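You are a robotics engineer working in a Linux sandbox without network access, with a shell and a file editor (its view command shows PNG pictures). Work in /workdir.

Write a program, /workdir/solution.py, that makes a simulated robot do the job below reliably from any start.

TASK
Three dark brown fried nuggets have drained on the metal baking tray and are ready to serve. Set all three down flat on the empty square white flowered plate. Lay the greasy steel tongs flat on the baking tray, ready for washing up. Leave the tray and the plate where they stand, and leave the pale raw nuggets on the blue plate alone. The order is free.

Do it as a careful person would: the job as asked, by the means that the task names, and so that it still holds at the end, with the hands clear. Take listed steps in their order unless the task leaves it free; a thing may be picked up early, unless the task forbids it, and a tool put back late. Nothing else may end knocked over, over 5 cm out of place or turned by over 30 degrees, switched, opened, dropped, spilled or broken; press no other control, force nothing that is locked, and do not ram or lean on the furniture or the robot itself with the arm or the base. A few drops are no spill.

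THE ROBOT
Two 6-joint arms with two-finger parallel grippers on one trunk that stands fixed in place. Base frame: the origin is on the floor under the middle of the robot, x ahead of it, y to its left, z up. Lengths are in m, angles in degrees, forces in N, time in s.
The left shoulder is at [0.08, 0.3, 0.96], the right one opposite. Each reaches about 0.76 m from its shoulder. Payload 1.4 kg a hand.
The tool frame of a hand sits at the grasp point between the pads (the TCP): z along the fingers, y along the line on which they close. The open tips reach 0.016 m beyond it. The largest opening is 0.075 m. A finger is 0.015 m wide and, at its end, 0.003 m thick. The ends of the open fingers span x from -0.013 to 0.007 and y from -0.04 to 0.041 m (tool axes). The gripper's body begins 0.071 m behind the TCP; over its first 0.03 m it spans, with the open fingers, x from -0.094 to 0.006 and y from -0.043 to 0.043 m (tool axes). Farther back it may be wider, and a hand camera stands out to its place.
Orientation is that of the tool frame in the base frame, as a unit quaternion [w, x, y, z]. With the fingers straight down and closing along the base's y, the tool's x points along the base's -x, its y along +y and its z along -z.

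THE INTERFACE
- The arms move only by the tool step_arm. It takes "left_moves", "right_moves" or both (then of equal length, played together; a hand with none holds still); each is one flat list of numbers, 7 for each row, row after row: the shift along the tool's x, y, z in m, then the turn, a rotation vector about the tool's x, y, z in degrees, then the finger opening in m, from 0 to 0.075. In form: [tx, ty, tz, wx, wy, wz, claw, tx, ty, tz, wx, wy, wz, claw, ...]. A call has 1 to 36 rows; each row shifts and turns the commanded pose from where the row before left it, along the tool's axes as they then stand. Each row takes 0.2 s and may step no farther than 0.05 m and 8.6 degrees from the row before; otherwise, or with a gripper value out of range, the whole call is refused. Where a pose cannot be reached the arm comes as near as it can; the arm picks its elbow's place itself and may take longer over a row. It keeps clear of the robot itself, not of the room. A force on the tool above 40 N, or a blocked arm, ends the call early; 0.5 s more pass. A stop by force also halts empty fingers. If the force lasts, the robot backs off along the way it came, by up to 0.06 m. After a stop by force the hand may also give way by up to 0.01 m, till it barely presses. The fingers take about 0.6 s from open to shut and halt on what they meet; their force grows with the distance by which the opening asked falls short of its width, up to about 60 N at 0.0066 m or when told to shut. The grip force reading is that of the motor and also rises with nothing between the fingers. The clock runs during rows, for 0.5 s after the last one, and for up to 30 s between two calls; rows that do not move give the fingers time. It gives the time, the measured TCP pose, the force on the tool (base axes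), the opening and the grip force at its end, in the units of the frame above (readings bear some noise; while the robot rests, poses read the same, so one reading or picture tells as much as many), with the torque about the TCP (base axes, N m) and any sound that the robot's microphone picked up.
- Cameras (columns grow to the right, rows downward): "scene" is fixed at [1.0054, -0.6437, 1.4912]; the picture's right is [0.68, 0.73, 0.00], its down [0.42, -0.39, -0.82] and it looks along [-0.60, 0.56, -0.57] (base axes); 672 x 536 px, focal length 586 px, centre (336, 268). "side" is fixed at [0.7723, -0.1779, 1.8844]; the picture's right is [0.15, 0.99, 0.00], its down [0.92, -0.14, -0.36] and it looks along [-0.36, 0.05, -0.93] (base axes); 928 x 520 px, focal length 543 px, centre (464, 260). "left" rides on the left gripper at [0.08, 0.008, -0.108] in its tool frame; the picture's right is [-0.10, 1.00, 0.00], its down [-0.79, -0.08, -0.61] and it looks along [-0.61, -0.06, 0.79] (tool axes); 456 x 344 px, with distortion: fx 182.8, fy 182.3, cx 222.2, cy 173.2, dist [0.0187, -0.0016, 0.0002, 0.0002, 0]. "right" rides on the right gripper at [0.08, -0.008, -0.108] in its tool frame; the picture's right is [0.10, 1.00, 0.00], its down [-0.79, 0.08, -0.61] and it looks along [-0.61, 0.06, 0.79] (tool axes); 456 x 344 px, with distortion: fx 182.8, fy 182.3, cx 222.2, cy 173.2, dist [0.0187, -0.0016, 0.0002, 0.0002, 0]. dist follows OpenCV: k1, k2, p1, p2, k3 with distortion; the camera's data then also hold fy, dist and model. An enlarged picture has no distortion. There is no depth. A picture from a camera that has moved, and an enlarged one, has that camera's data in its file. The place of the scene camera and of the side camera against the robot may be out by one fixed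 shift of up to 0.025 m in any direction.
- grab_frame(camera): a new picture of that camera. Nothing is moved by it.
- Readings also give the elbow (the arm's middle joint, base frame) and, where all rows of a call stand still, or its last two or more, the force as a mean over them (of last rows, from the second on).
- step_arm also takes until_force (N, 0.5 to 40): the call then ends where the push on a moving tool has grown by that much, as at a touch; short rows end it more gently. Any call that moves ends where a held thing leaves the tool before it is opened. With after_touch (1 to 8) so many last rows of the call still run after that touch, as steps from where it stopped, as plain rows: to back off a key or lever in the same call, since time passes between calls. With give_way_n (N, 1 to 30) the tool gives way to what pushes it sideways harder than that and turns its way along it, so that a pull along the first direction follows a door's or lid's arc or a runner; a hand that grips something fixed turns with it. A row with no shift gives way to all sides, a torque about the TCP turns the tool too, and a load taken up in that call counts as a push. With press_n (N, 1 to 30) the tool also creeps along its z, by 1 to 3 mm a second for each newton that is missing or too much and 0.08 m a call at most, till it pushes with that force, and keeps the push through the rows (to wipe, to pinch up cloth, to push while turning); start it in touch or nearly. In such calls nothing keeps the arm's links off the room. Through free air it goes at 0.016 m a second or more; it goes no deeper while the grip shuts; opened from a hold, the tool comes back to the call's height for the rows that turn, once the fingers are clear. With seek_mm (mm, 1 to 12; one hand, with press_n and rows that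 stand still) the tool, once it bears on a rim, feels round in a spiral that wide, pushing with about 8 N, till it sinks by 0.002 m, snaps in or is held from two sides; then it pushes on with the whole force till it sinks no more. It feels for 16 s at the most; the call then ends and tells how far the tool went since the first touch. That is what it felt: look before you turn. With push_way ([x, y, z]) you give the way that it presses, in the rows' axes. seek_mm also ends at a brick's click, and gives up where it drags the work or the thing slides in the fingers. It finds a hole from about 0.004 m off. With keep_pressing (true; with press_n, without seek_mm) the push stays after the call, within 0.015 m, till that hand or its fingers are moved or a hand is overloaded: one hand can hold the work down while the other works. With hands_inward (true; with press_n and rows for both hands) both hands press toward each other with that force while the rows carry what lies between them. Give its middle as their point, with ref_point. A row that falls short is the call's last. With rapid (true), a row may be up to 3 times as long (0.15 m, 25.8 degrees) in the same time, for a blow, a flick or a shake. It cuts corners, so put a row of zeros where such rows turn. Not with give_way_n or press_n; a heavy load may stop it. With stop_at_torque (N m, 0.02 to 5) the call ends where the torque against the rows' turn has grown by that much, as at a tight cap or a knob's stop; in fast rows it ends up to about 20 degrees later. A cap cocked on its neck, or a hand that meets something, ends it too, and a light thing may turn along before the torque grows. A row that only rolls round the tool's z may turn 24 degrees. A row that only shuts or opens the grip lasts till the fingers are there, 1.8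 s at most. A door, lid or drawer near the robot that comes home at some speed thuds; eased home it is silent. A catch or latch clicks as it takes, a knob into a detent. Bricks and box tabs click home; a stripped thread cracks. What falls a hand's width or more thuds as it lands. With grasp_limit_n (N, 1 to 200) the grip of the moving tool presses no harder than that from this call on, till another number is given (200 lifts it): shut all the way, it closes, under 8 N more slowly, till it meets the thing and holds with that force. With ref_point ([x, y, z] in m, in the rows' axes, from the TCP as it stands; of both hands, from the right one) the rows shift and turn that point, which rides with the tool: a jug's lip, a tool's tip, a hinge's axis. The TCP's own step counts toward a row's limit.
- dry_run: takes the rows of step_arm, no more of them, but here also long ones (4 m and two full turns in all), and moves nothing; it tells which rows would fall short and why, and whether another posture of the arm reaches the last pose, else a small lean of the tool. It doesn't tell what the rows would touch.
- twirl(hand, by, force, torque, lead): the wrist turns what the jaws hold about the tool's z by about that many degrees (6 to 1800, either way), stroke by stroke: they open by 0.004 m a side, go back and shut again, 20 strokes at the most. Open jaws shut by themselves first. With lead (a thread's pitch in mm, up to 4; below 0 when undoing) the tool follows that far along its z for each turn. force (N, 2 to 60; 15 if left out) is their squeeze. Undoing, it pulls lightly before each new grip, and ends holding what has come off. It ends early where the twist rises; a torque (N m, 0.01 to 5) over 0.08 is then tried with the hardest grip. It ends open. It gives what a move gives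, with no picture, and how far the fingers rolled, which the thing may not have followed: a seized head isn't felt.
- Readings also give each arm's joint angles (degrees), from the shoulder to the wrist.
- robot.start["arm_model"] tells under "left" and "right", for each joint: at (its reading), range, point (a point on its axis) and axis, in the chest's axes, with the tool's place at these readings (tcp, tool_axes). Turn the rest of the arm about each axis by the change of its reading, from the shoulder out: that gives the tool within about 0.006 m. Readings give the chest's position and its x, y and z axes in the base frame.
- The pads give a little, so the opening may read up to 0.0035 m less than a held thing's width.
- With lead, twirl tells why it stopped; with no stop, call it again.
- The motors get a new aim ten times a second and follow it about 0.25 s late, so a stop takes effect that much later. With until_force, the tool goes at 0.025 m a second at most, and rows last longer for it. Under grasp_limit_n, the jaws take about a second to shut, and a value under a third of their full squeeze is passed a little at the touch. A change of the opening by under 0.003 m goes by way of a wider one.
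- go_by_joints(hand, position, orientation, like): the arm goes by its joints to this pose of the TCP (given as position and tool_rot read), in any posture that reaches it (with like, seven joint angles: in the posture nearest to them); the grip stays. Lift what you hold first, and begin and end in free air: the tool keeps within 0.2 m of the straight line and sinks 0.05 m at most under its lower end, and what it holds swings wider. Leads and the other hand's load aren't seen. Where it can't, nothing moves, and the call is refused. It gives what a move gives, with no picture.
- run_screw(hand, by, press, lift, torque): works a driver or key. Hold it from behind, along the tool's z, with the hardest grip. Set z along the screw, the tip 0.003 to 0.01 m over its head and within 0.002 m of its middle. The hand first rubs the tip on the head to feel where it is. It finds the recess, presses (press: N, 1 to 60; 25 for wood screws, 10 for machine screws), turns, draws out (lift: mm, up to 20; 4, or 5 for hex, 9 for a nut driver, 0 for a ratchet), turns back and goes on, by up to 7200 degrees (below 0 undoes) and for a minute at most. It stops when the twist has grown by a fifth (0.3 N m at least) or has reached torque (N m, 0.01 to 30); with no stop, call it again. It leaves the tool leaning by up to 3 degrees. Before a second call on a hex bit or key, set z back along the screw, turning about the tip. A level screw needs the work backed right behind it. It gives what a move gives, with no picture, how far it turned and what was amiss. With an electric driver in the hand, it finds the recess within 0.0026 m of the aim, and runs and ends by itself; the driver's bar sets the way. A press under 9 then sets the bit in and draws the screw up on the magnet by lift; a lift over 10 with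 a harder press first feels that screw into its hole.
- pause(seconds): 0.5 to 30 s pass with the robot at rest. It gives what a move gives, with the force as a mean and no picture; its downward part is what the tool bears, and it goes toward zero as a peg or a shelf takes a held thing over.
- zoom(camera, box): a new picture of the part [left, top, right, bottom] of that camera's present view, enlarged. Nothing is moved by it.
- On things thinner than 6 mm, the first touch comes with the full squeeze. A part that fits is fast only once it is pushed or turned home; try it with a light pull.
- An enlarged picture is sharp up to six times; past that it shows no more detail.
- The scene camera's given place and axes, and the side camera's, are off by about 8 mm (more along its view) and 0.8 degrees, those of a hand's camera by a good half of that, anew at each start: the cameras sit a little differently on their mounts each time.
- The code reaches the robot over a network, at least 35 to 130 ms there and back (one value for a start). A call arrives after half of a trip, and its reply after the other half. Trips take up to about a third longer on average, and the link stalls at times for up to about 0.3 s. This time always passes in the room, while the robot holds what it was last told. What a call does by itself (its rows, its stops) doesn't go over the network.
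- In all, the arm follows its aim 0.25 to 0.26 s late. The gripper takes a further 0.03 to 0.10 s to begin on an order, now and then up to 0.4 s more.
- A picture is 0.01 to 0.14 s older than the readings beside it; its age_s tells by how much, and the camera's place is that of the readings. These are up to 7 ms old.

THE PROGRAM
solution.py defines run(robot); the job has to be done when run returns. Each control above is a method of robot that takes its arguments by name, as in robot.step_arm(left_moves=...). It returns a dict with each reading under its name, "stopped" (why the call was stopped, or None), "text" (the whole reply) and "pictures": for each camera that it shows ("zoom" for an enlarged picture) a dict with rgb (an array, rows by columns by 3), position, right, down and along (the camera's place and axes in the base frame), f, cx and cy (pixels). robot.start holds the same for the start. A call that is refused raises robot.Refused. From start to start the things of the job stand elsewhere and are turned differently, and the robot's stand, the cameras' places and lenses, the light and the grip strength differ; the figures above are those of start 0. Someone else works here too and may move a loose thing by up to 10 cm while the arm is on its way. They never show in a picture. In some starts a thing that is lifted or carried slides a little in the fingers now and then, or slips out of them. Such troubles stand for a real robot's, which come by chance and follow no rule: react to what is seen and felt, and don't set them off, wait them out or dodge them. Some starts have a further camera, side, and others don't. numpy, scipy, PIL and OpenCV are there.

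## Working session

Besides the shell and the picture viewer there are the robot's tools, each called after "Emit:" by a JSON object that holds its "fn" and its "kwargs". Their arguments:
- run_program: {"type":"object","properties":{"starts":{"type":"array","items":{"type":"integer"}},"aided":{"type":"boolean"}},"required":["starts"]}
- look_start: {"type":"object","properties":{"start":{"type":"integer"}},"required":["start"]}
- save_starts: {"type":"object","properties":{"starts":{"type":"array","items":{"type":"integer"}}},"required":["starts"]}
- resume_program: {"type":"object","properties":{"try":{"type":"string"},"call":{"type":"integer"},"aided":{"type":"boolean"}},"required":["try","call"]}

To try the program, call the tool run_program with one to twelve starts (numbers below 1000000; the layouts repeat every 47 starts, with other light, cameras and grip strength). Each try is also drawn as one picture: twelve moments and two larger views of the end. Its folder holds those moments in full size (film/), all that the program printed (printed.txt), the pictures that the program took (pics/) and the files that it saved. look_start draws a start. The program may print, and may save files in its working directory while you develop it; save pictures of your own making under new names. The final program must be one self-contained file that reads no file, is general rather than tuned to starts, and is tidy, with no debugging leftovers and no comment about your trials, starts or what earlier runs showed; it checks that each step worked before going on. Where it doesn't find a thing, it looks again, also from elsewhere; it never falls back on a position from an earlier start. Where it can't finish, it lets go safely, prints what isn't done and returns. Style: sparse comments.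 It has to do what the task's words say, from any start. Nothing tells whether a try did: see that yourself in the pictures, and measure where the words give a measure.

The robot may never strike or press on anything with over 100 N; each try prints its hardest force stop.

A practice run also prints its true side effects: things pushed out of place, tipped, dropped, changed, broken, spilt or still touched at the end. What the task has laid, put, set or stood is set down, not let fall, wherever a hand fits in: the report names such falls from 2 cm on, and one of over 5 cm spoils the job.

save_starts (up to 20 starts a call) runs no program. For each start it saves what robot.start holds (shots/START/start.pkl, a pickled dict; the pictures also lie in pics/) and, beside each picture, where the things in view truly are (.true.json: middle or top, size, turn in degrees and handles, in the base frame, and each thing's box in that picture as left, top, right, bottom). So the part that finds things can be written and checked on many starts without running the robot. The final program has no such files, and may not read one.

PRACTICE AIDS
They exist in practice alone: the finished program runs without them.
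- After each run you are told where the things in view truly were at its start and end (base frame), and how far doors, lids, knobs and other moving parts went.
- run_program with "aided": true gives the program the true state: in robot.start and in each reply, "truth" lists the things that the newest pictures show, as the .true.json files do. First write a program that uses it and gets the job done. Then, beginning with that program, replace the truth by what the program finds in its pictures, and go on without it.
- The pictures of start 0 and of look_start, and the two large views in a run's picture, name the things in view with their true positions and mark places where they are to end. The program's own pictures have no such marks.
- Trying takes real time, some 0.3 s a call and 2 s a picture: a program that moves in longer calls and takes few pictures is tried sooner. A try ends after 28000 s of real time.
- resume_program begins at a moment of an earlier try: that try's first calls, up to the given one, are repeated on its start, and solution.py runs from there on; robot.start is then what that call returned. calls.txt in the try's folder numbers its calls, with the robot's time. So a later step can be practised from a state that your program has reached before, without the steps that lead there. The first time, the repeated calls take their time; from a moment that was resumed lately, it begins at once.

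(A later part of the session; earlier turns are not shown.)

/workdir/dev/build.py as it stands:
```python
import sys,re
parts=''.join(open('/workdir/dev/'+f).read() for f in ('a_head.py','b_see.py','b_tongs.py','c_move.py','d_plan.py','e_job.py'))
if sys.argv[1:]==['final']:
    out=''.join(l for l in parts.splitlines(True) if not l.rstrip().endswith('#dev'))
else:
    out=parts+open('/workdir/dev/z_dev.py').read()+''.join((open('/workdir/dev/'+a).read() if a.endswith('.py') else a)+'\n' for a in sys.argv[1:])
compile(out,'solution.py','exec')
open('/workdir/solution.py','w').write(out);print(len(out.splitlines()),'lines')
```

```bash
cd /workdir/dev; python3 build.py final; wc -l ../solution.py; cat ../solution.py | sed -n 1,520p
```

```text
1350 lines
1350 ../solution.py
"""Serve three fried nuggets from the baking tray onto the square plate, then lay the tongs on the tray."""
import itertools
from collections import namedtuple

import cv2
import numpy as np
from scipy import fft
from scipy.optimize import least_squares
from scipy.spatial.transform import Rotation

# Heights and sizes (m). Sizes are half-extents.
COUNTER = 0.914
TRAY_FLOOR, TRAY_RIM = 0.918, 0.932
PLATE_FLOOR, PLATE_RIM = 0.919, 0.944
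TRAY_OUTER, TRAY_FLAT = np.array([0.195, 0.135]), np.array([0.1775, 0.1175])
PLATE_OUTER, PLATE_FLAT = 0.126, 0.074
NUGGET = np.array([0.037, 0.0265, 0.016])
NUGGET_Z = TRAY_FLOOR + NUGGET[2]
TONGS_HALF, TONGS_Z = 0.1535, 0.928
WELL_SEEN = 0.72
WORKSPACE = (0.2, 1.1, -0.75, 0.7)
UP = np.array([0.0, 0.0, 1.0])

# `lift` is how much higher than expected a thing seems to lie, as it does to a hand that hangs low.
Thing = namedtuple("Thing", "xy yaw score lift", defaults=(0.0,))


def rot2(deg):
    c, s = np.cos(np.radians(deg)), np.sin(np.radians(deg))
    return np.array([[c, -s], [s, c]])


def way(deg):
    return rot2(deg)[:, 0]


def bearing(vector):
    return np.degrees(np.arctan2(vector[..., 1], vector[..., 0]))


def wrap(deg, period=360):
    return (deg + period / 2) % period - period / 2


def at(xy, z):
    xy = np.asarray(xy, float)
    return np.concatenate([xy, np.broadcast_to(z, xy.shape[:-1])[..., None]], -1)


def local(thing, xy):
    return (np.asarray(xy) - thing.xy) @ rot2(thing.yaw)


def gap(a, b):
    return np.linalg.norm(np.asarray(a) - b, axis=-1)


def around(xy, half):
    return xy[0] - half, xy[0] + half, xy[1] - half, xy[1] + half


def choices(*axes):
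    return np.array(list(itertools.product(*axes)), float)


def blur(image, sigma):
    return cv2.GaussianBlur(image.astype(np.float32), (0, 0), sigma)


# ---------------------------------------------------------------- seeing

class View:
    """A picture with its camera; `shift` corrects the camera's place."""

    def __init__(self, picture, shift=(0, 0, 0)):
        self.rgb = np.asarray(picture["rgb"])
        self.eye = np.asarray(picture["position"], float) + shift
        self.axes = np.array([picture[k] for k in ("right", "down", "along")], float)
        self.f = np.array([picture["f"], picture.get("fy", picture["f"])], float)
        self.centre = np.array([picture["cx"], picture["cy"]], float) - 0.5
        self.k = np.array(picture["dist"][:2] if "dist" in picture else (0, 0), float)
        self.log = np.log(self.rgb.astype(np.float32) + 6)
        self.warm = blur(self.log[..., 0] - self.log[..., 2], 0.7)
        self.clear = np.ones(self.rgb.shape[:2], bool)

    def project(self, points):
        d = (np.asarray(points) - self.eye) @ self.axes.T
        n = d[..., :2] / np.maximum(d[..., 2:], 1e-3)
        r2 = np.minimum((n * n).sum(-1, keepdims=True), 4)
        return self.centre + self.f * n * (1 + self.k[0] * r2 + self.k[1] * r2 * r2)

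    def rays(self, pixels):
        n = seen = (np.asarray(pixels, float) - self.centre) / self.f
        for _ in range(3):
            r2 = (n * n).sum(-1, keepdims=True)
            n = seen / (1 + self.k[0] * r2 + self.k[1] * r2 * r2)
        d = at(n, 1.0) @ self.axes
        return d / np.linalg.norm(d, axis=-1, keepdims=True)

    def hit(self, rays, z):
        return self.eye[:2] + rays[..., :2] * (z - self.eye[2]) / np.minimum(rays[..., 2:], -1e-3)

    def sample(self, image, points):
        uv = np.clip(self.project(points), -1e4, 1e4).astype(np.float32)
        return cv2.remap(image.astype(np.float32), uv[..., 0], uv[..., 1], cv2.INTER_LINEAR)

    def top(self, z, box, res):
        """Log colours seen from above on the plane z, where they are valid, and the cells' places."""
        grid = np.dstack(np.meshgrid(np.arange(box[0], box[1], res), np.arange(box[2], box[3], res), indexing="ij"))
        valid = self.sample(self.clear, at(grid, z)) > 0.999
        return self.sample(self.log, at(grid, z)), valid, grid

    def neutral(self):
        """Warmth (log red over blue) of the pale surfaces, which carries the colour cast."""
        light = self.log[..., 1]
        pale = (light > np.percentile(light, 55)) & (self.warm > -0.1) & (self.warm < 0.7)
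        return float(np.median(self.warm[pale])) if pale.any() else 0.25


def edge_field(image, valid, soft):
    """Edge direction as a doubled angle, with a strength that saturates."""
    light = image.mean(-1)
    channels = (light, 2.5 * (image[..., 0] - image[..., 2]))
    field, energy = 0, 0
    for channel in channels:
        g = blur(channel, 0.8)
        g = (cv2.Sobel(g, cv2.CV_32F, 1, 0) * 1j + cv2.Sobel(g, cv2.CV_32F, 0, 1)) / 8
        field, energy = field + g * g, energy + abs(g) ** 2
    return field / (energy + soft ** 2) * cv2.erode(valid.astype(np.uint8), np.ones((7, 7)))


def rounded_box(half, radius, step=0.003):
    t = np.radians(np.arange(0, 91, 10))
    corner = half - radius + radius * np.c_[np.cos(t), np.sin(t)]
    line = np.vstack([corner, corner[::-1] * [-1, 1], -corner, corner[::-1] * [1, -1], corner[:1]])
    s = np.r_[0, np.cumsum(gap(line[1:], line[:-1]))]
    even = np.arange(0, s[-1], step)
    return np.c_[np.interp(even, s, line[:, 0]), np.interp(even, s, line[:, 1])]


def superellipse(half, power, count=240):
    t = np.arange(count) * 2 * np.pi / count
    d = np.c_[np.cos(t), np.sin(t)]
    return half * d / (abs(d) ** power).sum(1, keepdims=True) ** (1 / power)


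def normals(outline):
    t = np.roll(outline, -1, 0) - np.roll(outline, 1, 0)
    return np.c_[t[:, 1], -t[:, 0]] / np.linalg.norm(t, axis=1, keepdims=True)


TRAY_WALL = rounded_box(TRAY_OUTER - 0.007, 0.016)
PLATE_LINE = superellipse(PLATE_OUTER, 3.6)


def tray_edges(view, tray):
    """Outer rim and border of the visible floor, each with the side on which it is quiet."""
    crease = at(rounded_box(TRAY_FLAT + 0.0025, 0.012), TRAY_FLOOR)
    outward = normals(crease[:, :2])
    steep = ((local(tray, view.eye[:2]) - crease[:, :2]) * outward).sum(1) / (view.eye[2] - TRAY_FLOOR)
    crease[steep > 0.7] += at(outward * 0.009, 0.013)[steep > 0.7]
    rim = rounded_box(TRAY_OUTER - 0.0005, 0.024)
    return [(at(rim, TRAY_RIM - 0.002), normals(rim), 1), (crease, outward, -1)]


def plate_edges():
    return [(at(PLATE_LINE, PLATE_RIM - 0.001), normals(PLATE_LINE), -1)]


def match_outline(field, outline, yaws, res, weight=1):
    """Best cell, turn and score of a closed outline in an edge field."""
    shape = [fft.next_fast_len(n + int(abs(outline).max() * 1.3 / res)) for n in field.shape]
    spectrum = fft.fft2(field.astype(np.complex64), shape)
    normal = normals(outline) @ [1, 1j]
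    best = ((0, 0), 0.0, -1.0)
    for yaw in yaws:
        cells = np.round(outline @ rot2(yaw).T / res).astype(int)
        template = np.zeros(shape, np.complex64)
        np.add.at(template, tuple(cells.T), (normal * np.exp(1j * np.radians(yaw))) ** 2 / len(outline))
        score = fft.ifft2(spectrum * fft.fft2(template).conj()).real[:field.shape[0], :field.shape[1]]
        score = blur(score, 0.7) * weight
        cell = np.unravel_index(score.argmax(), score.shape)
        if score[cell] > best[2]:
            best = (cell, float(yaw), float(score[cell]))
    return best


def find_outline(view, outline, z, period, box, soft, weigh=None, tray=None):
    image, valid, grid = view.top(z, box, 0.0025)
    if tray:
        valid &= (abs(local(tray, grid)) > TRAY_OUTER).any(-1)
    field = edge_field(image, valid, soft)
    field = (blur(field.real, 1) + 1j * blur(field.imag, 1))[::2, ::2]
    grid = grid[::2, ::2]
    cell, yaw, score = match_outline(field, outline, np.arange(0, period, 3), 0.005, weigh(grid) if weigh else 1)
    return Thing(grid[cell], wrap(yaw, period), score)


def snap(view, thing, edges, soft, spread=(0.008, 0.008, 2, 0.015, 0.5, 0.5)):
    """Refine x, y, yaw, height and two tilts so that the model's edges lie on the picture's edges."""
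    body = np.vstack([line for line, _, _ in edges]) - COUNTER * UP
    outward = at(np.vstack([normal * quiet for _, normal, quiet in edges]) @ rot2(thing.yaw).T, 0.0)
    spread = np.array(spread, float)

    def placed(p):
        turn = Rotation.from_euler("zxy", [thing.yaw + p[2], p[4], p[5]], degrees=True)
        return turn.apply(body) + at(thing.xy + p[:2], COUNTER + p[3])

    points = placed(np.zeros(6))
    offsets = np.arange(-40, 41) * 0.001
    along = np.cross(UP, outward)
    strip = points[:, None] + offsets[:, None] * outward[:, None]
    colour = np.mean([view.sample(view.log, strip + t * along[:, None]) for t in (-0.001, 0, 0.001)], 0)
    slope = np.gradient(cv2.blur(colour, (1, 7)), axis=1)
    energy = slope.mean(-1) ** 2 + (2.5 * (slope[..., 0] - slope[..., 2])) ** 2
    seen = cv2.erode((view.sample(view.clear, strip) > 0.999).astype(np.uint8), np.ones((7, 9)))
    edge = (energy / (soft ** 2 + energy)).astype(np.float32)
    kernel = np.r_[np.zeros(10), 0.3, 0.4, 0.3, 0, np.full(9, -1 / 9)].astype(np.float32)
    strength = cv2.filter2D(edge, -1, kernel[None], borderType=cv2.BORDER_REPLICATE) * seen

    def slide(p):
        moved = view.hit(placed(p) - view.eye, points[:, 2:])
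        return ((moved - points[:, :2]) * outward[:, :2]).sum(1) / 0.001

    jacobian = np.array([slide(step) * 10 for step in np.diag(spread / 10)])
    rng = np.random.default_rng(0)
    mean, cov = np.zeros(6), np.eye(6)
    for smooth in (3, 2.5, 2, 1.5, 1, 1, 0.7, 0.7, 0.7):
        table = cv2.GaussianBlur(strength, (15, 1), smooth)
        tries = rng.multivariate_normal(mean, cov, 1500)
        cells = np.clip(np.round(tries @ jacobian).astype(int) + 40, 0, 80)
        support = table[np.arange(len(points)), cells].mean(1)
        elite = tries[np.argsort(0.002 * (tries ** 2).sum(1) - support)[:60]]
        mean, cov = elite.mean(0), 1.5 * np.cov(elite.T) + 1e-5 * np.eye(6)
    p = mean * spread
    return Thing(thing.xy + p[:2], thing.yaw + p[2], float(support.max() / max(seen[:, 40].mean(), 0.3))), p[3:]


def find_tray(view, box=WORKSPACE):
    return find_outline(view, TRAY_WALL, (TRAY_FLOOR + TRAY_RIM) / 2, 180, box, 0.015)


def find_plate(view, tray, box=WORKSPACE):
    """The square outline round a white rim and an oil-yellowed middle."""
    neutral, bright = view.neutral(), np.percentile(view.log[..., 1], 80)

    def weigh(grid):
        points = at(grid, PLATE_FLOOR + 0.01)
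        warmth = view.sample(view.warm - neutral, points)
        white = (warmth > -0.4) & (warmth < 0.1) & (view.sample(view.log[..., 1], points) > bright - 0.6)
        seen = view.sample(view.clear, points)
        radius = np.hypot(*np.mgrid[-24:25, -24:25]) * 0.005

        def mean(image, zone):
            kernel = zone / zone.sum()
            return cv2.filter2D(image * seen, -1, kernel) / (cv2.filter2D(seen, -1, kernel) + 0.02)

        middle, rim = radius < 0.065, (radius > 0.09) & (radius < 0.115)
        warmth = np.clip(warmth, -0.3, 0.2)
        stained = np.clip((mean(warmth, middle) - mean(warmth, rim)) / 0.1, 0, 1)
        beside_tray = (abs(local(tray, grid)) > TRAY_OUTER + 0.1).any(-1)
        return np.clip(mean(white, rim) / 0.4 - 1, 0, 1) * (0.75 + 0.25 * stained) * beside_tray

    return find_outline(view, PLATE_LINE, PLATE_RIM - 0.001, 90, box, 0.008, weigh, tray)


def nugget_cover(eye, rays, pose, size):
    """How far each ray passes inside an ellipsoid, in units of its size."""
    frame = np.eye(3)
    frame[:2, :2] = rot2(pose[2])
    frame = frame / (NUGGET * size)
    o, d = (at(pose[:2], NUGGET_Z) - eye) @ frame, rays @ frame
    return 1 - np.sqrt(np.maximum(o @ o - (d @ o) ** 2 / (d * d).sum(1), 1e-9))


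def fit_nuggets(view, crust, blob, count):
    """Fit `count` ellipsoids to one blob. Gives their poses, their size and the overlap."""
    inside = np.argwhere(blob)[:, ::-1]
    radius = np.sqrt(len(inside) / count / np.pi)
    near = cv2.distanceTransform((~blob).astype(np.uint8), cv2.DIST_L2, 3) < 0.6 * radius
    stride = max(1, int(radius / 12))
    pixels = np.argwhere((near & view.clear)[::stride, ::stride])[:, ::-1] * stride
    rays, target = view.rays(pixels), crust[pixels[:, 1], pixels[:, 0]]
    target = target * cv2.dilate(blob.astype(np.uint8), np.ones((5, 5)))[pixels[:, 1], pixels[:, 0]]
    cv2.setRNGSeed(0)
    _, labels, _ = cv2.kmeans(inside.astype(np.float32), count, None, (cv2.TERM_CRITERIA_MAX_ITER, 20, 0), 3,
                              cv2.KMEANS_PP_CENTERS)
    spots = [view.hit(view.rays(inside[labels[:, 0] == i].mean(0)), NUGGET_Z) for i in range(count)]

    def model(p):
        cover = np.max([nugget_cover(view.eye, rays, q, p[0]) for q in p[1:].reshape(-1, 3)], 0)
        return 0.5 + 0.5 * np.tanh(cover / 0.12)

    def misfit(p):
        return np.r_[(model(p) - target) * np.sqrt(count * 300 / len(rays)), (p[0] - 1) / 0.06]

    fits = [least_squares(misfit, np.r_[1, np.c_[spots, [yaw] * count].ravel()], max_nfev=20, ftol=1e-3,
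                          x_scale=[0.1] + [0.005, 0.005, 30] * count) for yaw in (20, 110)]
    p = min(fits, key=lambda fit: fit.cost).x
    a, b = model(p) > 0.5, target > 0.5
    return p[1:].reshape(-1, 3), p[0], (a & b).sum() / max((a | b).sum(), 1)


def find_nuggets(view, box=WORKSPACE):
    """Fried nuggets: warm, rough blobs of the right size that do not lie on blue."""
    warmth = view.warm - view.neutral()
    crust = np.clip((warmth - 0.58) / 0.2 + 0.5, 0, 1) * (view.rgb[..., 0] > 35)
    mask = cv2.morphologyEx(((crust > 0.5) & view.clear).astype(np.uint8), cv2.MORPH_OPEN, np.ones((3, 3)))
    count, labels, stats, middles = cv2.connectedComponentsWithStats(mask, connectivity=4)
    found = []
    for i in np.flatnonzero(stats[1:, cv2.CC_STAT_AREA] > 60) + 1:
        ray = view.rays(middles[i])
        xy = view.hit(ray, NUGGET_Z)
        if not (box[0] < xy[0] < box[1] and box[2] < xy[1] < box[3]):
            continue
        scale = view.f[0] / gap(at(xy, NUGGET_Z), view.eye) / (ray @ view.axes[2]) ** 1.5
        one = np.pi * scale ** 2 * 0.031 * np.hypot(0.031 * ray[2], NUGGET[2] * np.linalg.norm(ray[:2]))
        share = stats[i, cv2.CC_STAT_AREA] / one
        if not 0.3 < share < 3.9:
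            continue
        blob = labels == i
        ring = cv2.distanceTransform((~blob).astype(np.uint8), cv2.DIST_L2, 3) < 0.025 * scale
        core = cv2.distanceTransform(blob.astype(np.uint8), cv2.DIST_L2, 3) > 0.005 * scale
        if not core.any() or (warmth[ring & ~blob] < -0.6).mean() > 0.12:
            continue
        grain = blur(view.log[..., 1], max(0.5, 0.0008 * scale))
        across = [np.gradient(grain, axis=a)[core] * scale * 0.002 for a in (0, 1)]
        rough = np.sqrt(max(np.linalg.eigvalsh(np.cov(across))[0], 0)) if core.sum() > 5 else 0
        if rough < 0.04 or not 0.62 < np.median(warmth[core]) < 1.2:
            continue
        counts = {int(np.clip(round(share + d), 1, 3)) for d in (-0.25, 0.3)}
        fits = [fit_nuggets(view, crust, blob, n) for n in counts]
        poses, size, overlap = max(fits, key=lambda fit: fit[2] - abs(fit[1] - 1) - 0.03 * len(fit[0]))
        score = overlap - max(abs(size - 1) - 0.1, 0)
        found += [Thing(p[:2], wrap(p[2], 180), score) for p in poses]
    return sorted(found, key=lambda n: -n.score)


def sight_frame(ray):
    """Two unit vectors across a line of sight, and the one along it."""
    side = np.cross(ray, UP)
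    frame = np.array([side, np.cross(side, ray), ray])
    return frame / np.linalg.norm(frame, axis=1, keepdims=True)


def track_nuggets(view, poses):
    """Shift and score of the first of the nuggets (middle, axes) in a hand camera's view, and how many others agree."""
    rows, cols = np.gradient(blur(view.log[..., 1], 0.7))
    a, b, c = blur(cols * cols, 2.2), blur(rows * rows, 2.2), blur(cols * rows, 2.2)
    rough = np.sqrt(np.maximum((a + b) / 2 - np.hypot((a - b) / 2, c), 0))
    rough = cv2.morphologyEx(rough, cv2.MORPH_CLOSE, cv2.getStructuringElement(cv2.MORPH_ELLIPSE, (15, 15)))
    crust = np.clip((blur(view.warm, 1.3) - view.neutral() - 0.4) / 0.2, 0, 1) * np.clip(rough / 0.015 - 0.6, 0, 1)
    crust = crust * view.clear
    circle = np.array([way(a) for a in range(0, 360, 9)])

    def outline(middle, axes, radii):
        frame = sight_frame((middle - view.eye) @ axes / NUGGET)
        return np.vstack([middle + r * circle @ frame[:2] * NUGGET @ axes.T for r in radii])

    def covered(points, middle, axes):
        o, d = (middle - view.eye) @ axes / NUGGET, (points - view.eye) @ axes / NUGGET
        return o @ o - (d @ o) ** 2 / (d * d).sum(1) < 1.1

    def fit(shifts, members, others, inner, outer):
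        """How well the members' outlines match at each shift; where other nuggets adjoin them does not count."""
        inside, outside = (np.vstack([outline(*pose, radii) for pose in members]) for radii in (inner, outer))
        free = ~np.any([covered(outside, *pose) for pose in members + others], 0)
        inside, outside = shifts[:, None] + inside, shifts[:, None] + outside[free | (free.sum() < 5)]
        seen = [np.maximum(view.sample(view.clear, points).mean(1), 0.5) for points in (inside, outside)]
        return view.sample(crust, inside).mean(1) / seen[0] - view.sample(crust, outside).mean(1) / seen[1]

    coarse = choices(*[np.arange(-0.064, 0.065, 0.004)] * 2, [0])
    support = np.maximum([fit(coarse, [pose], poses, (0.4, 0.7), (1.35,)) for pose in poses], 0) ** 2
    shift = coarse[(support.sum(0) + 0.3 * support[0] - 90 * (coarse ** 2).sum(1)).argmax()]

    # The nugget's apparent size tells its distance, and so how low the hand hangs.
    loose, tight = ((0.7, 0.8, 0.9), (1.1, 1.2, 1.3)), ((0.82, 0.88, 0.94), (1.06, 1.12, 1.18))
    leaning = poses[0][1][2, 2] < 0.98
    turns = Rotation.from_euler("zx", choices((-12, 0, 12), (-18, 0, 18) if leaning else [0]), degrees=True)
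    none = np.zeros((1, 3))
    for across, along, rings in ((0.01, 0.048, loose), (0.004, 0.016, tight)):
        (middle, axes), *others = [(m + shift, a) for m, a in poses]
        group = [pose for pose in others if covered(outline(middle, axes, (1.2,)), *pose).mean() > 0.2]
        if rings is tight:
            axes = max(axes @ turns.as_matrix(), key=lambda a: fit(none, [(middle, a)], others, *loose)[0])
        steps = choices(*[np.linspace(-across, across, 11)] * 2, np.linspace(-along, along, 17))
        steps = steps @ sight_frame(middle - view.eye)
        scores = fit(steps, [(middle, axes)] + group, others, *rings)
        scores -= 20 * np.maximum(abs(shift[2] + steps[:, 2] - 0.006) - 0.018, 0)
        step = steps[np.argsort(-scores)[:10]].mean(0)
        shift = shift + step
    nearby = choices(*[np.arange(-0.012, 0.013, 0.002)] * 2, [0]) + step
    agreeing = sum(fit(nearby, [pose], others + [(middle, axes)], *loose).max() > 0.5 for pose in others)
    return shift, fit(step[None], [(middle, axes)] + group, others, *loose)[0], agreeing


def tongs_half_width(x):
    return 0.015 + 0.064 * x


def tongs_edges(tongs, eye):
    """Short pieces of the tongs' edges, with weights; x runs from their middle toward the paddles."""
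    tip, paddle, hinge, top = 0.1545, 0.124, np.array([-0.1455, 0]), 0.941
    x = np.r_[np.linspace(-0.138, 0.09, 39), tip - np.linspace(1, 0, 16) ** 1.5 * 0.06]
    height = np.maximum(np.interp(x, [0.045, 0.093, 0.11], [0.0095, 0.0055, 0]),
                        0.0155 * np.sqrt(np.maximum(1 - ((x - paddle) / (tip - paddle)) ** 2, 0)))
    facing = bearing(local(tongs, eye[:2]) - hinge)
    ring = hinge + 0.008 * np.array([way(facing + a) for a in range(-90, 271, 30)])
    lines = [(at(ring, top), 2), (at(ring[:7], COUNTER + 0.001), 2)]
    lines += [(at([ring[k]] * 5, np.linspace(COUNTER + 0.001, top, 5)), 2) for k in (0, 6)]
    beyond = np.linspace(0.162, 0.19, 5)
    for side in (-1, 1):
        for up, weight in ((1, 1), (-1, 0.6)):
            line = np.c_[x, side * tongs_half_width(x), 0.9275 + 0.01 * x + up * height]
            lines += [(line[:40], weight), (line[39:], 1.5 * weight)]
        # Edges that run on past either end count against a match.
        lines += [(at(np.c_[past, side * tongs_half_width(past)], TONGS_Z), -1) for past in (beyond, -beyond)]
    return (np.vstack([np.stack([line[:-1], line[1:]], 1) for line, _ in lines]),
            np.concatenate([[weight] * (len(line) - 1) for line, weight in lines]))


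def posed(points, thing):
    return at(points[..., :2] @ rot2(thing.yaw).T + thing.xy, points[..., 2])


def fill_pieces(shape, pieces):
    canvas = np.zeros(shape, np.uint8)
    for piece in np.clip(pieces * 16, -3e5, 3e5).astype(np.int32):
        cv2.fillConvexPoly(canvas, cv2.convexHull(piece), 1, shift=4)
    return canvas


def search_tongs(view, tray, box, count=4):
    """Likely poses of the tongs, by matching their edges in a view from above."""
    res = 0.002
    colour, valid, grid = view.top(TONGS_Z, box, res)
    ground = cv2.medianBlur(np.clip(colour * 45, 0, 255).astype(np.uint8), 33) / 45
    warmth = ground[..., 0] - ground[..., 2] - view.neutral()
    plain = (warmth > -0.4) & (warmth < 0.5) & (ground[..., 1] > np.percentile(view.log[..., 1], 80) - 1.3)
    margin = tray_margin(tray, grid)
    plain = cv2.erode((plain | (margin > -0.03)).astype(np.uint8), np.ones((9, 9)))
    field = edge_field(colour, valid, 0.04) * plain * (abs(margin + 0.009) > 0.016)
    field, grid = (blur(field.real, 1) + 1j * blur(field.imag, 1))[::2, ::2], grid[::2, ::2]
    shape = [fft.next_fast_len(n + 50) for n in field.shape]
    spectrum, found = fft.fft2(field.astype(np.complex64), shape), []
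    for yaw in np.arange(-180, 180, 1.5):
        model = Thing(grid.mean((0, 1)), yaw, 0)
        pieces, weights = tongs_edges(model, view.eye)
        flat = view.hit(posed(pieces, model) - view.eye, TONGS_Z) - model.xy
        step = (flat[:, 1] - flat[:, 0]) @ [1, 1j]
        wanted = -step ** 2 / (abs(step) + 1e-9) * weights
        template, cells = np.zeros(shape, np.complex64), np.round(flat.mean(1) / res / 2).astype(int)
        np.add.at(template, tuple(cells.T), wanted / abs(wanted)[weights > 0].sum())
        score = fft.ifft2(spectrum * fft.fft2(template).conj()).real[:field.shape[0], :field.shape[1]]
        found.append(Thing(grid.reshape(-1, 2)[score.argmax()], yaw, float(score.max())))
    best = []
    for pose in sorted(found, key=lambda pose: -pose.score):
        if all(gap(pose.xy, other.xy) > 0.03 or abs(wrap(pose.yaw - other.yaw)) > 5 for other in best):
            best.append(pose)
    return best[:count]


def fit_tongs(view, guess, spread, rounds=3):
    """Move the model (along, across, turn, height, two tilts) until its edges lie on the picture's edges."""
    pieces, weights = tongs_edges(guess, view.eye)
    pieces = pieces - TONGS_Z * UP
    x, y, _ = pieces[:, 0].T
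    parts = [(y * side > 0) & (abs(x - middle) < 0.05) for side in (-1, 1) for middle in (-0.1, 0, 0.1)]
    field = edge_field(view.log, view.clear, 0.04)
    fields = [blur(np.dstack([field.real, field.imag]), sigma) for sigma in (3, 2.5, 2, 1.5, 1.2, 1, 0.8, 0.8, 0.8)]
    spread = np.array(spread, float)

    def seen_at(p, points):
        turn = Rotation.from_euler("ZYX", p[:, [2, 4, 5]] + [guess.yaw, 0, 0], degrees=True).as_matrix()
        origin = at(guess.xy + p[:, :2] @ rot2(guess.yaw).T, TONGS_Z + p[:, 3])
        uv = view.project(origin[:, None] + points @ turn.transpose(0, 2, 1))
        return np.clip(uv, -1e4, 1e4).astype(np.float32)

    def descend(mean):
        cov = np.diag([0.5, 1, 1, 1, 1, 1])
        for field in fields:
            start, end = (seen_at(mean[None] * spread, pieces[:, k])[0] for k in (0, 1))
            step = (end - start) @ [1j, 1]
            wanted = -step ** 2 / (abs(step) + 1e-6) * weights
            length = abs(wanted) * (weights > 0)
            tries = rng.multivariate_normal(mean, cov, 500)
            uv = seen_at(tries * spread, pieces.mean(1))
            found = cv2.remap(field, uv, None, cv2.INTER_LINEAR)
            support = (found[..., 0] @ wanted.real + found[..., 1] @ wanted.imag) / max(length.sum(), 150)
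            merit = support - 0.004 * (tries ** 2).sum(1)
            elite = np.argsort(-merit)[:25]
            mean, cov = tries[elite].mean(0), 1.5 * np.cov(tries[elite].T) + 0.01 * cov
        shown = cv2.remap(view.clear.astype(np.float32), uv[elite[:1]], None, cv2.INTER_LINEAR)[0] * (weights > 0)
        each = found[elite[0], :, 0] * wanted.real + found[elite[0], :, 1] * wanted.imag
        most = shown * length
        weakest = min([each[part].sum() / most[part].sum() for part in parts if most[part].sum() > 30], default=0)
        whole = each.sum() / max(most.sum(), 150)
        return merit.max(), min(whole, weakest + 0.2) * min(shown.mean() / 0.55, 1), mean * spread

    rng = np.random.default_rng(0)
    fits = [descend(np.eye(6)[0] * along) for along in np.linspace(-1.3, 1.3, rounds)]
    _, score, p = max(fits, key=lambda fit: fit[0])
    return Thing(guess.xy + rot2(guess.yaw) @ p[:2], wrap(guess.yaw + p[2]), float(score), np.clip(p[3], -0.006, 0.014))


def tail_marks(view, grip, heading, length):
    """Weights on the edges of the held tongs between the fingers and the hand camera."""
    back = min(length, 0.085)
    zone = posed(choices((-back, 0.02 - back), (-0.009, 0.009), (-0.019, 0.013)), Thing(grip[:2], heading, 1))
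    zone = fill_pieces(view.clear.shape, view.project(zone + grip * UP)[None])
    return zone * abs(edge_field(view.log, view.clear, 0.06)) ** 2


def marks_jumped(marks, before, after):
    """Whether the marked edges changed their place between two views; too faint ones tell nothing."""
    old, new = (edge_field(view.log, view.clear, 0.06) for view in (before, after))
    match = max(np.vdot(marks * old, np.roll(new, (v, u), (0, 1))).real for v in range(-3, 4) for u in (-1, 0, 1))
    return marks.sum() > 200 and match < 0.28 * (marks * abs(old) ** 2).sum()
```

```bash
cd /workdir; sed -n 520,930p solution.py
```

```text
# ---------------------------------------------------------------- moving

SIDE = {"left": 1, "right": -1}
OPEN = 0.075


class Setback(Exception):
    """A step did not work; the caller looks again and retries."""


def orient(angles):
    """Tool axes for (heading, pitch, roll). Pitch leans the fingers toward the heading, lowering the camera."""
    angles = np.asarray(angles, float)
    turn = Rotation.from_euler("ZXY", (angles[..., [0, 2, 1]] * [1, 1, -1]).reshape(-1, 3), degrees=True)
    return turn.as_matrix().reshape(angles.shape + (3,)) * [-1, 1, -1]


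def angles_of(axes):
    return Rotation.from_matrix(axes * [-1, 1, -1]).as_euler("ZXY", degrees=True)[[0, 2, 1]] * [1, -1, 1]


def slack(arm, position, axes):
    """Margin to the arm's reach and its wrist's stops, from closed-form kinematics (m; a degree counts 2 mm)."""
    x, z = axes[..., 0], axes[..., 2]
    wrist = position - 0.044 * x - 0.1663 * z - arm.base
    radius = np.linalg.norm(wrist[..., :2], axis=-1)
    out = at(wrist[..., :2] / radius[..., None], 0.0)
    lean = np.arctan2((z * out).sum(-1), -z[..., 2])
    r, h = radius - 0.02 - 0.074 * np.sin(lean), wrist[..., 2] + 0.074 * np.cos(lean)
    span, upper, fore = np.hypot(r, h), 0.264, 0.2522
    forearm = np.arctan2(r, h) + np.arccos(np.clip((fore ** 2 + span ** 2 - upper ** 2) / (2 * fore * span), -1, 1))
    bend = np.degrees(np.pi - forearm - lean) - 13.76
    level = -np.cos(lean)[..., None] * out - np.sin(lean)[..., None] * UP
    twist = np.degrees(np.arctan2((x * np.cross(z, level)).sum(-1), (x * level).sum(-1)))
    return np.min([0.513 - span, span - 0.17, (87 - abs(bend)) * 0.002, (116 - abs(twist)) * 0.002], 0)


def leaned(arm, position, axes):
    """The axes, leaned outward just as far as the arm needs to get there."""
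    pivot = at(way(bearing(position - arm.base) - 90), 0.0)
    options = Rotation.from_rotvec(np.outer(np.arange(0, 50, 0.5), pivot), degrees=True).as_matrix() @ axes
    margin = slack(arm, position, options)
    return options[np.minimum(margin, 0).argmax()]


class Arm:
    """One arm: its commanded pose (aim) and its readings, both less its offset from what the fixed cameras see."""

    def __init__(self, robot, hand):
        self.robot, self.hand, self.claw = robot, hand, OPEN
        self.base, self.offset, self.lined_up = np.array([0.06, 0.3 * SIDE[hand], 0.96]), np.zeros(3), False
        self.read(robot.start)
        self.aim, self.aim_axes = self.position, self.axes
        self.lens_shift = np.zeros(3)
        self.calibrate(View(robot.start["pictures"][hand]))

    def read(self, reply):
        self.position = reply[self.hand + "_position"] - self.offset
        self.axes = Rotation.from_quat(np.roll(reply[self.hand + "_tool_rot"], -1)).as_matrix()
        self.width = reply[self.hand + "_grip_width"]

    def correct(self, shift):
        self.offset = self.offset + shift
        self.base, self.position, self.aim = self.base - shift, self.position - shift, self.aim - shift

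    def span(self, xy):
        return gap(xy, self.base[:2])

    def calibrate(self, view):
        """Find how the hand camera sits on its mount from the outline of the dark fingers."""
        inner = np.linspace((-0.007, 0, 0.014), (-0.043, 0, -0.035), 10)
        outer = np.linspace((0.005, 0.002, 0.015), (0.007, 0.007, -0.02), 10)
        beside, within = (self.position + np.vstack([
            (line + [0, self.width / 2 + d * out, 0]) * [1, side, 1]
            for line, out in ((inner, -1), (outer, 1)) for side in (-1, 1)]) @ self.axes.T for d in (0.0011, -0.0011))
        light, shift = blur(view.log[..., 1], 0.6), np.zeros(3)
        for step in (0.0016, 0.0004):
            shifts = shift + choices(*[np.arange(-6, 7) * step] * 3) * [1, 1, 1.6] @ view.axes
            contrast = view.sample(light, beside - shifts[:, None]) - view.sample(light, within - shifts[:, None])
            score = np.tanh(contrast / 0.8).mean(1)
            shift = shifts[score.argmax()]
        if score.max() > 0.3:
            self.lens_shift = shift @ self.axes

    def look(self, box=None):
        """The hand camera's view, or an enlarged part of it, with the gripper masked out."""
        if box is None:
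            picture = self.robot.grab_frame(camera=self.hand)["pictures"][self.hand]
        else:
            picture = self.robot.zoom(camera=self.hand, box=box)["pictures"]["zoom"]
        view = View(picture, self.axes @ self.lens_shift - self.offset)
        finger = np.vstack([choices((-0.009, 0.007), (-0.002, 0.004), (0.017,)),
                            choices((-0.075, 0.008), (-0.002, 0.03), (-0.063,))]) + [0, self.width / 2, 0]
        pieces = np.array([finger, finger * [1, -1, 1], choices((-0.095, 0.008), (-0.05, 0.05), (-0.06, -0.12))])
        view.clear = fill_pieces(view.clear.shape, view.project(self.position + pieces @ self.axes.T)) == 0
        return view

    def play(self, rows, **options):
        for start in range(0, len(rows), 36):
            moves = [float(v) for v in np.ravel(rows[start:start + 36])]
            try:
                reply = self.robot.step_arm(**{self.hand + "_moves": moves}, **options)
            except self.robot.Refused as refusal:
                self.aim, self.aim_axes = self.position, self.axes
                raise Setback(f"a move of the {self.hand} hand was refused: {refusal}") from None
            self.read(reply)
            if reply["stopped"] or any("out of reach" in key for key in reply):
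                self.aim, self.aim_axes = self.position, self.axes
                if reply["stopped"]:
                    raise Setback(f"the {self.hand} hand was stopped: {reply['stopped']}")
                return

    def rows_to(self, position, axes):
        turn = Rotation.from_matrix(self.aim_axes.T @ axes).as_rotvec(degrees=True)
        count = int(max(gap(position, self.aim) / 0.048, np.linalg.norm(turn) / 8.4)) + 1
        shift, rows = (position - self.aim) / count, []
        for _ in range(count):
            rows.append([*self.aim_axes.T @ shift, *turn / count, self.claw])
            self.aim = self.aim + shift
            self.aim_axes = self.aim_axes @ Rotation.from_rotvec(turn / count, degrees=True).as_matrix()
        return rows

    def glide(self, position, angles=None, step=0.03):
        """Move the aim along a straight line, easing in and out."""
        start, first = self.aim, angles_of(self.aim_axes)
        last = first if angles is None else np.asarray(angles, float)
        count = int(max(gap(position, start) / step, abs(last - first).max() / 6)) + 2
        rows = []
        for t in np.arange(1, count + 1) / count:
            s = t - 0.6 * np.sin(2 * np.pi * t) / (2 * np.pi)
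            point = start + (position - start) * s
            rows += self.rows_to(point, leaned(self, point, orient(first + (last - first) * s)))
        self.play(rows)

    def settle(self, position, angles, tolerance=0.002, tries=4):
        """Trim the aim until the readings show the pose, since the joints sag and stick."""
        for _ in range(tries):
            error, tilt = position - self.position, angles - angles_of(self.axes)
            if np.linalg.norm(error) < tolerance and abs(tilt).max() < 1.2:
                break
            self.glide(position + np.clip(self.aim + error - position, (-0.025, -0.025, -0.012), (0.025, 0.025, 0.04)),
                       angles + np.clip(angles_of(self.aim_axes) + tilt - angles, -7, 7), 0.01)
        return gap(position, self.position)

    def shift(self, position, angles, step):
        """Move by as much as the readings lie off the pose, which keeps the trim that the aim has."""
        trim = np.clip(self.aim - self.position, -0.025, (0.025, 0.025, 0.04))
        self.glide(position + trim, angles + np.clip(angles_of(self.aim_axes) - angles_of(self.axes), -7, 7), step)

    def arrive(self, position, angles, tolerance=0.003):
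        if self.settle(position, angles, tolerance) > 0.02:
            raise Setback(f"the {self.hand} hand did not get to where it was sent")

    def hover(self, position, angles):
        """Come to a pose from above."""
        if gap(position, self.position) > 0.06:
            self.glide(position + 0.03 * UP, angles)
        self.glide(position, angles)
        self.arrive(position, angles)

    def lift(self, position, angles):
        self.glide(position, angles, 0.012)
        self.arrive(position, angles, 0.004)

    def stretches(self, position, angles, length=0.055, overhang=0.06):
        """Poses along the way, at which the trim is renewed. Friction makes a hand dip as it sets off inward."""
        start, first = self.position, angles_of(self.axes)
        count = int((gap(position, start) + overhang * np.radians(abs(angles - first).max())) / length) + 1
        points = np.linspace(start, position, count + 1)[1:]
        if count > 1 and self.span(points[0, :2]) < self.span(start[:2]):
            points[0] += 0.007 * UP
        return zip(points, np.linspace(first, angles, count + 1)[1:])

    def ferry(self, position, angles):
        for pose in self.stretches(position, angles):
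            self.shift(*pose, 0.025)
        self.arrive(position, angles)

    def grip(self, opening, seconds=0.4, **options):
        self.claw = float(np.clip(opening, 0, OPEN))
        self.play([[0, 0, 0, 0, 0, 0, self.claw]] * round(seconds / 0.2), **options)

    def sink(self, position, angles, tries=2):
        self.shift(position, angles, 0.008)
        self.settle(position, angles, 0.003, tries)

    def let_go(self, opening):
        self.grip(opening, 1.0)
        self.glide(self.aim + 0.06 * upward(self.axes), step=0.012)

    def rise(self, height):
        if self.position[2] < height - 0.01:
            self.glide(at(self.aim[:2], height))

    def park(self):
        """Draw the hand up and aside, out of the cameras' way."""
        side = SIDE[self.hand]
        spot = at(self.base[:2] + 0.27 * way(50 * side), 1.02)
        if gap(spot, self.position) > 0.03:
            if self.position[2] < COUNTER - 0.01:
                self.glide(self.aim + [-0.03, 0, 0.005])
            self.rise(1.01)
            self.claw = OPEN
            self.glide(spot, (50 * side, 8, 0), 0.04)

    def overlook(self):
        """Hold the camera high, looking across the counter."""
        side = SIDE[self.hand]
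        self.glide(at(self.aim[:2], 1.15), step=0.04)
        self.glide(self.base + [0.4, 0.06 * side, 0.24], (-80 * side, 12, 25 * side), 0.04)


# ---------------------------------------------------------------- planning

HOVER, CARRY, TONGS_CARRY = 0.048, 0.041, 0.05
CLUTTER = 0.922
LENS = [(x, y, z) for x, z in ((0.092, -0.106), (0.105, -0.125)) for y in (0, -0.028, 0.028)]
Scene = namedtuple("Scene", "arms tray plate nuggets failed fallen")
Plan = namedtuple("Plan", "cost arm thing pick pick_angles goal place place_angles")


def tray_margin(tray, xy):
    return (TRAY_FLAT - abs(local(tray, xy))).min(-1)


def plate_radius(plate, xy):
    return (abs(local(plate, xy)) ** 3.6).sum(-1) ** (1 / 3.6)


def floor_height(scene, xy, pad=0.0):
    """Height of counter, tray or plate; `pad` widens their rims."""
    margin, radius = tray_margin(scene.tray, xy), plate_radius(scene.plate, xy)
    tray = np.interp(margin, [-0.022 - pad, -0.018 - pad, pad - 0.012, pad], [0, TRAY_RIM, TRAY_RIM, TRAY_FLOOR])
    plate = np.interp(radius, [0.088 - pad, PLATE_OUTER - pad, PLATE_OUTER + pad, 0.13 + pad],
                      [PLATE_FLOOR, PLATE_RIM, PLATE_RIM, 0])
    return np.maximum(np.maximum(tray, plate), COUNTER)


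def hand_points(opening):
    """Corners of the fingers and of the camera in the tool frame."""
    finger = [(0.007, 0.003, 0.016), (-0.007, 0.003, 0.016), (0.007, 0.009, -0.008), (-0.027, 0.009, -0.01),
              (-0.047, 0.016, -0.035), (-0.07, 0.019, -0.045), (-0.095, 0.015, -0.055), (0.007, 0.016, -0.035)]
    return np.array([(x, side * (opening / 2 + y), z) for x, y, z in finger for side in (-1, 1)] + LENS)


def crowding(scene, nuggets, position, axes, opening):
    """Cost of a hand pose for coming close to rims, nuggets and the low things on the counter."""
    corners = hand_points(opening)
    reach = np.linalg.norm(corners * [1, 0, 1], axis=1)
    points = position[..., None, :] + corners @ np.swapaxes(axes, -1, -2)
    xy, z = points[..., :2], points[..., 2]
    off_dishes = (tray_margin(scene.tray, xy) < 0) & (plate_radius(scene.plate, xy) > PLATE_OUTER)
    ground = np.maximum(floor_height(scene, xy, 0.008), CLUTTER * (off_dishes & (reach > 0.05)))
    short = np.maximum(ground + np.interp(reach, [0.02, 0.06, 0.14], [-0.006, 0.008, 0.016]) - z, 0)
    for nugget in nuggets:
        aside = (np.linalg.norm(local(nugget, xy) / NUGGET[:2], axis=-1) - 1) * 0.03
        above = z - NUGGET_Z - NUGGET[2] - 0.08 * reach
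        short = np.maximum(short, np.minimum(0.014 + 0.05 * reach - aside, -above))
    return (short.max(-1) / 0.006) ** 2


def upward(axes):
    """The way up that runs parallel to the pads, per metre of height."""
    closing = axes[..., 1]
    return (UP - closing * closing[..., 2:]) / (1 - closing[..., 2:] ** 2)


def seated(middle, height, axes):
    """The TCP so high over a nugget's middle, drawn back so that the fingertips do not overshoot it."""
    finger = axes[..., 2]
    return middle + (height[:, None] + 0.006 * finger[..., 2:]) * upward(axes) - 0.006 * finger


def strain(arm, position, axes):
    """Cost of a pose and of the way up from it for lying near the arm's limits."""
    margin = np.min([slack(arm, position + rise, axes) for rise in (0, HOVER * upward(axes), CARRY * UP)], 0)
    return np.where(margin > 0, np.maximum(1 - margin / 0.012, 0) ** 2, np.inf)


def resting(scene, nugget):
    """Middle and axes of a nugget that lies as low as the rims under it allow."""
    tilts = choices(np.arange(-50, 51, 5), np.arange(-25, 26, 5), [nugget.yaw])
    axes = Rotation.from_euler("xyz", tilts, degrees=True).as_matrix()
    ball = Rotation.from_euler("xz", choices(range(0, 100, 12), range(0, 360, 15)), degrees=True).apply(-UP)
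    skin = NUGGET * ball / (abs(ball) ** 3).sum(1, keepdims=True) ** (1 / 3) @ axes.transpose(0, 2, 1)
    heights = (floor_height(scene, nugget.xy + skin[..., :2]) - skin[..., 2]).max(1)
    k = (heights + 2e-5 * abs(tilts[:, :2]).sum(1)).argmin()
    return at(nugget.xy, heights[k]), axes[k]


def nugget_grasps(scene, arm, nugget):
    """Grasps across a nugget's short side: angles, TCP, its height over the nugget's middle, roll against it, cost."""
    middle, lie = resting(scene, nugget)
    options = choices((-180, 0, 180), np.arange(-40, 41, 8), np.arange(-20, 53, 4), np.arange(-32, 33, 4))
    skew, angles = options[:, 1], np.c_[nugget.yaw + options[:, 0] + options[:, 1], options[:, 2:]]
    axes = orient(angles)
    tips = choices((-0.007, 0.007), (-0.04, -0.032, -0.024, 0.024, 0.032, 0.04), [0.016])
    tips = middle + tips @ axes.transpose(0, 2, 1)
    shallow = np.maximum((floor_height(scene, tips[..., :2], 0.003) - tips[..., 2]).max(1) - 0.001, 0)
    tcp = seated(middle, 0.003 + shallow, axes)
    roll = np.degrees(np.arcsin(axes[..., 1] @ lie[:, 2]))
    cost = (skew / 24) ** 2 + (roll / 18) ** 2 + (shallow / 0.008) ** 2 + (shallow / 0.011) ** 6
    cost = cost + ((angles[:, 1] - 10) / 28) ** 2 + strain(arm, tcp, axes)
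    for plan in scene.failed:
        if plan.arm is arm and gap(plan.thing.xy, nugget.xy) < 0.025:
            cost = cost + 3 * np.exp(-(gap(angles, plan.pick_angles) / 20) ** 2)
    keep = np.flatnonzero((cost < 40) & (abs(angles[:, 0]) < 170))
    others = [n for n in scene.nuggets if n is not nugget]
    cost = cost[keep] + crowding(scene, others, tcp[keep], axes[keep], OPEN)
    return angles[keep], tcp[keep], 0.003 + shallow[keep], roll[keep], cost


def plan_nugget(scene, arm, nugget, spots, spot_cost):
    """The cheapest grasp and set-down; spot_cost takes a spot's index and the nugget's final yaws."""
    angles, tcp, above, roll, cost = nugget_grasps(scene, arm, nugget)
    order = np.argsort(cost)
    order = order[np.unique(angles[order, 1:], axis=0, return_index=True)[1]]
    grasp, heading = choices(order, np.arange(-120, 121, 10)).reshape(-1, 2).T
    grasp = grasp.astype(int)
    final, turn = np.c_[heading, angles[grasp, 1], roll[grasp]], heading - angles[grasp, 0]
    others = [n for n in scene.nuggets if n is not nugget]
    best = None
    for i, spot in enumerate(spots if len(order) else []):
        axes = orient(final)
        place = seated(at(spot, floor_height(scene, spot) + NUGGET[2]), above[grasp], axes)
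        path = np.linspace(nugget.xy, spot, 30)[5:]
        passing = sum(np.clip(2 - gap(path, n.xy).min() / 0.03, 0, 0.8) for n in others)
        total = cost[grasp] + strain(arm, place, axes) + spot_cost(i, nugget.yaw + turn) + (turn / 130) ** 2 + passing
        top = np.argsort(total)[:300]
        total = total[top] + crowding(scene, others, place[top], axes[top], 0.066)
        k = top[total.argmin()]
        if total.min() < (best.cost if best else 40):
            goal = Thing(spot, wrap(nugget.yaw + turn[k], 180), 1)
            best = Plan(total.min(), arm, nugget, tcp[grasp[k]], angles[grasp[k]], goal, place[k], final[k])
    return best


def served(scene, nugget):
    """Set down, not fallen, on the plate's flat middle, and not leaning on another nugget."""
    def share(a, b):
        return 1 / max(np.linalg.norm(local(a, b.xy) / NUGGET[:2]), 1e-6)

    def well_placed(n):
        return n.score > WELL_SEEN and plate_radius(scene.plate, n.xy) < PLATE_FLAT - 0.004

    tries = sum(gap(nugget.xy, plan.thing.xy) < 0.025 for plan in scene.failed)
    if tries < 3 and any(gap(nugget.xy, xy) < 0.025 for xy in scene.fallen):
        return False
    neighbours = [n for n in scene.nuggets if n is not nugget and well_placed(n)]
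    return well_placed(nugget) and all(share(n, nugget) + share(nugget, n) < 1.2 for n in neighbours)


def server(scene):
    return min(scene.arms, key=lambda arm: arm.span(scene.plate.xy))


def plate_spots(scene, nugget):
    """Spots on the plate that leave room for the nuggets still to come, far ones first."""
    offsets = choices(*[np.arange(-0.055, 0.056, 0.011)] * 2)
    spots = scene.plate.xy + offsets @ rot2(scene.plate.yaw).T
    distance = server(scene).span(spots)

    def squeeze(a, b):
        return (np.maximum(0.084 - gap(a, b), 0) / 0.009) ** 2

    others = [n for n in scene.nuggets if n is not nugget]
    cost = (plate_radius(scene.plate, spots) / 0.048) ** 6 + (np.maximum(distance - 0.595, 0) / 0.011) ** 2
    cost = cost + sum(squeeze(spots, n.xy) for n in others)
    extra = squeeze(spots[:, None], spots) + cost
    to_come = sum(not served(scene, n) for n in others)
    if to_come == 1:
        cost = cost + extra.min(1)
    elif to_come > 1:
        cost = cost + (extra[:, :, None] + extra[:, None, :] + (extra - cost)).min((1, 2))
    cost = cost - to_come * (distance / 0.05 + gap(spots, scene.tray.xy) / 0.12)
    order = np.argsort(cost)[:12]
    return spots[order], cost[order] - cost.min()


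def plan_serving(scene, nugget):
    spots, costs = plate_spots(scene, nugget)
    plans = [plan_nugget(scene, arm, nugget, spots, lambda i, yaws: costs[i]) for arm in scene.arms]
    return min(filter(None, plans), key=lambda plan: plan.cost, default=None)


def plan_relay(scene, nugget):
    """Lay an awkward nugget down again on the tray, where the hand nearer to the plate takes it easily."""
    base = server(scene).base[:2]
    offsets = choices(np.arange(-0.11, 0.06, 0.02), np.arange(-0.06, 0.061, 0.02))
    spots = scene.tray.xy + offsets @ rot2(scene.tray.yaw).T
    costs = (np.maximum(gap(spots, base) - 0.54, 0) / 0.04) ** 2
    costs += sum((np.maximum(0.095 - gap(spots, n.xy), 0) / 0.01) ** 2 for n in scene.nuggets if n is not nugget)
    order = np.argsort(costs)[:12]

    def spot_cost(i, yaws):
        return costs[order[i]] + (wrap(yaws - bearing(spots[order[i]] - base), 180) / 45) ** 2

    plans = [plan_nugget(scene, arm, nugget, spots[order], spot_cost) for arm in scene.arms]
    return min(filter(None, plans), key=lambda plan: plan.cost, default=None)


def next_nugget_move(scene):
    """The best plan for a nugget that is not served yet, and the planner that made it."""
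    direct = {i: plan_serving(scene, n) for i, n in enumerate(scene.nuggets) if not served(scene, n)}
    options = [(plan.cost, plan, plan_serving) for plan in direct.values() if plan]
    if not any(cost < 5 for cost, _, _ in options):
        for relay in filter(None, (plan_relay(scene, scene.nuggets[i]) for i in direct)):
            nuggets = [relay.goal if n is relay.thing else n for n in scene.nuggets]
            onward = plan_serving(scene._replace(nuggets=nuggets), relay.goal)
            if onward:
```

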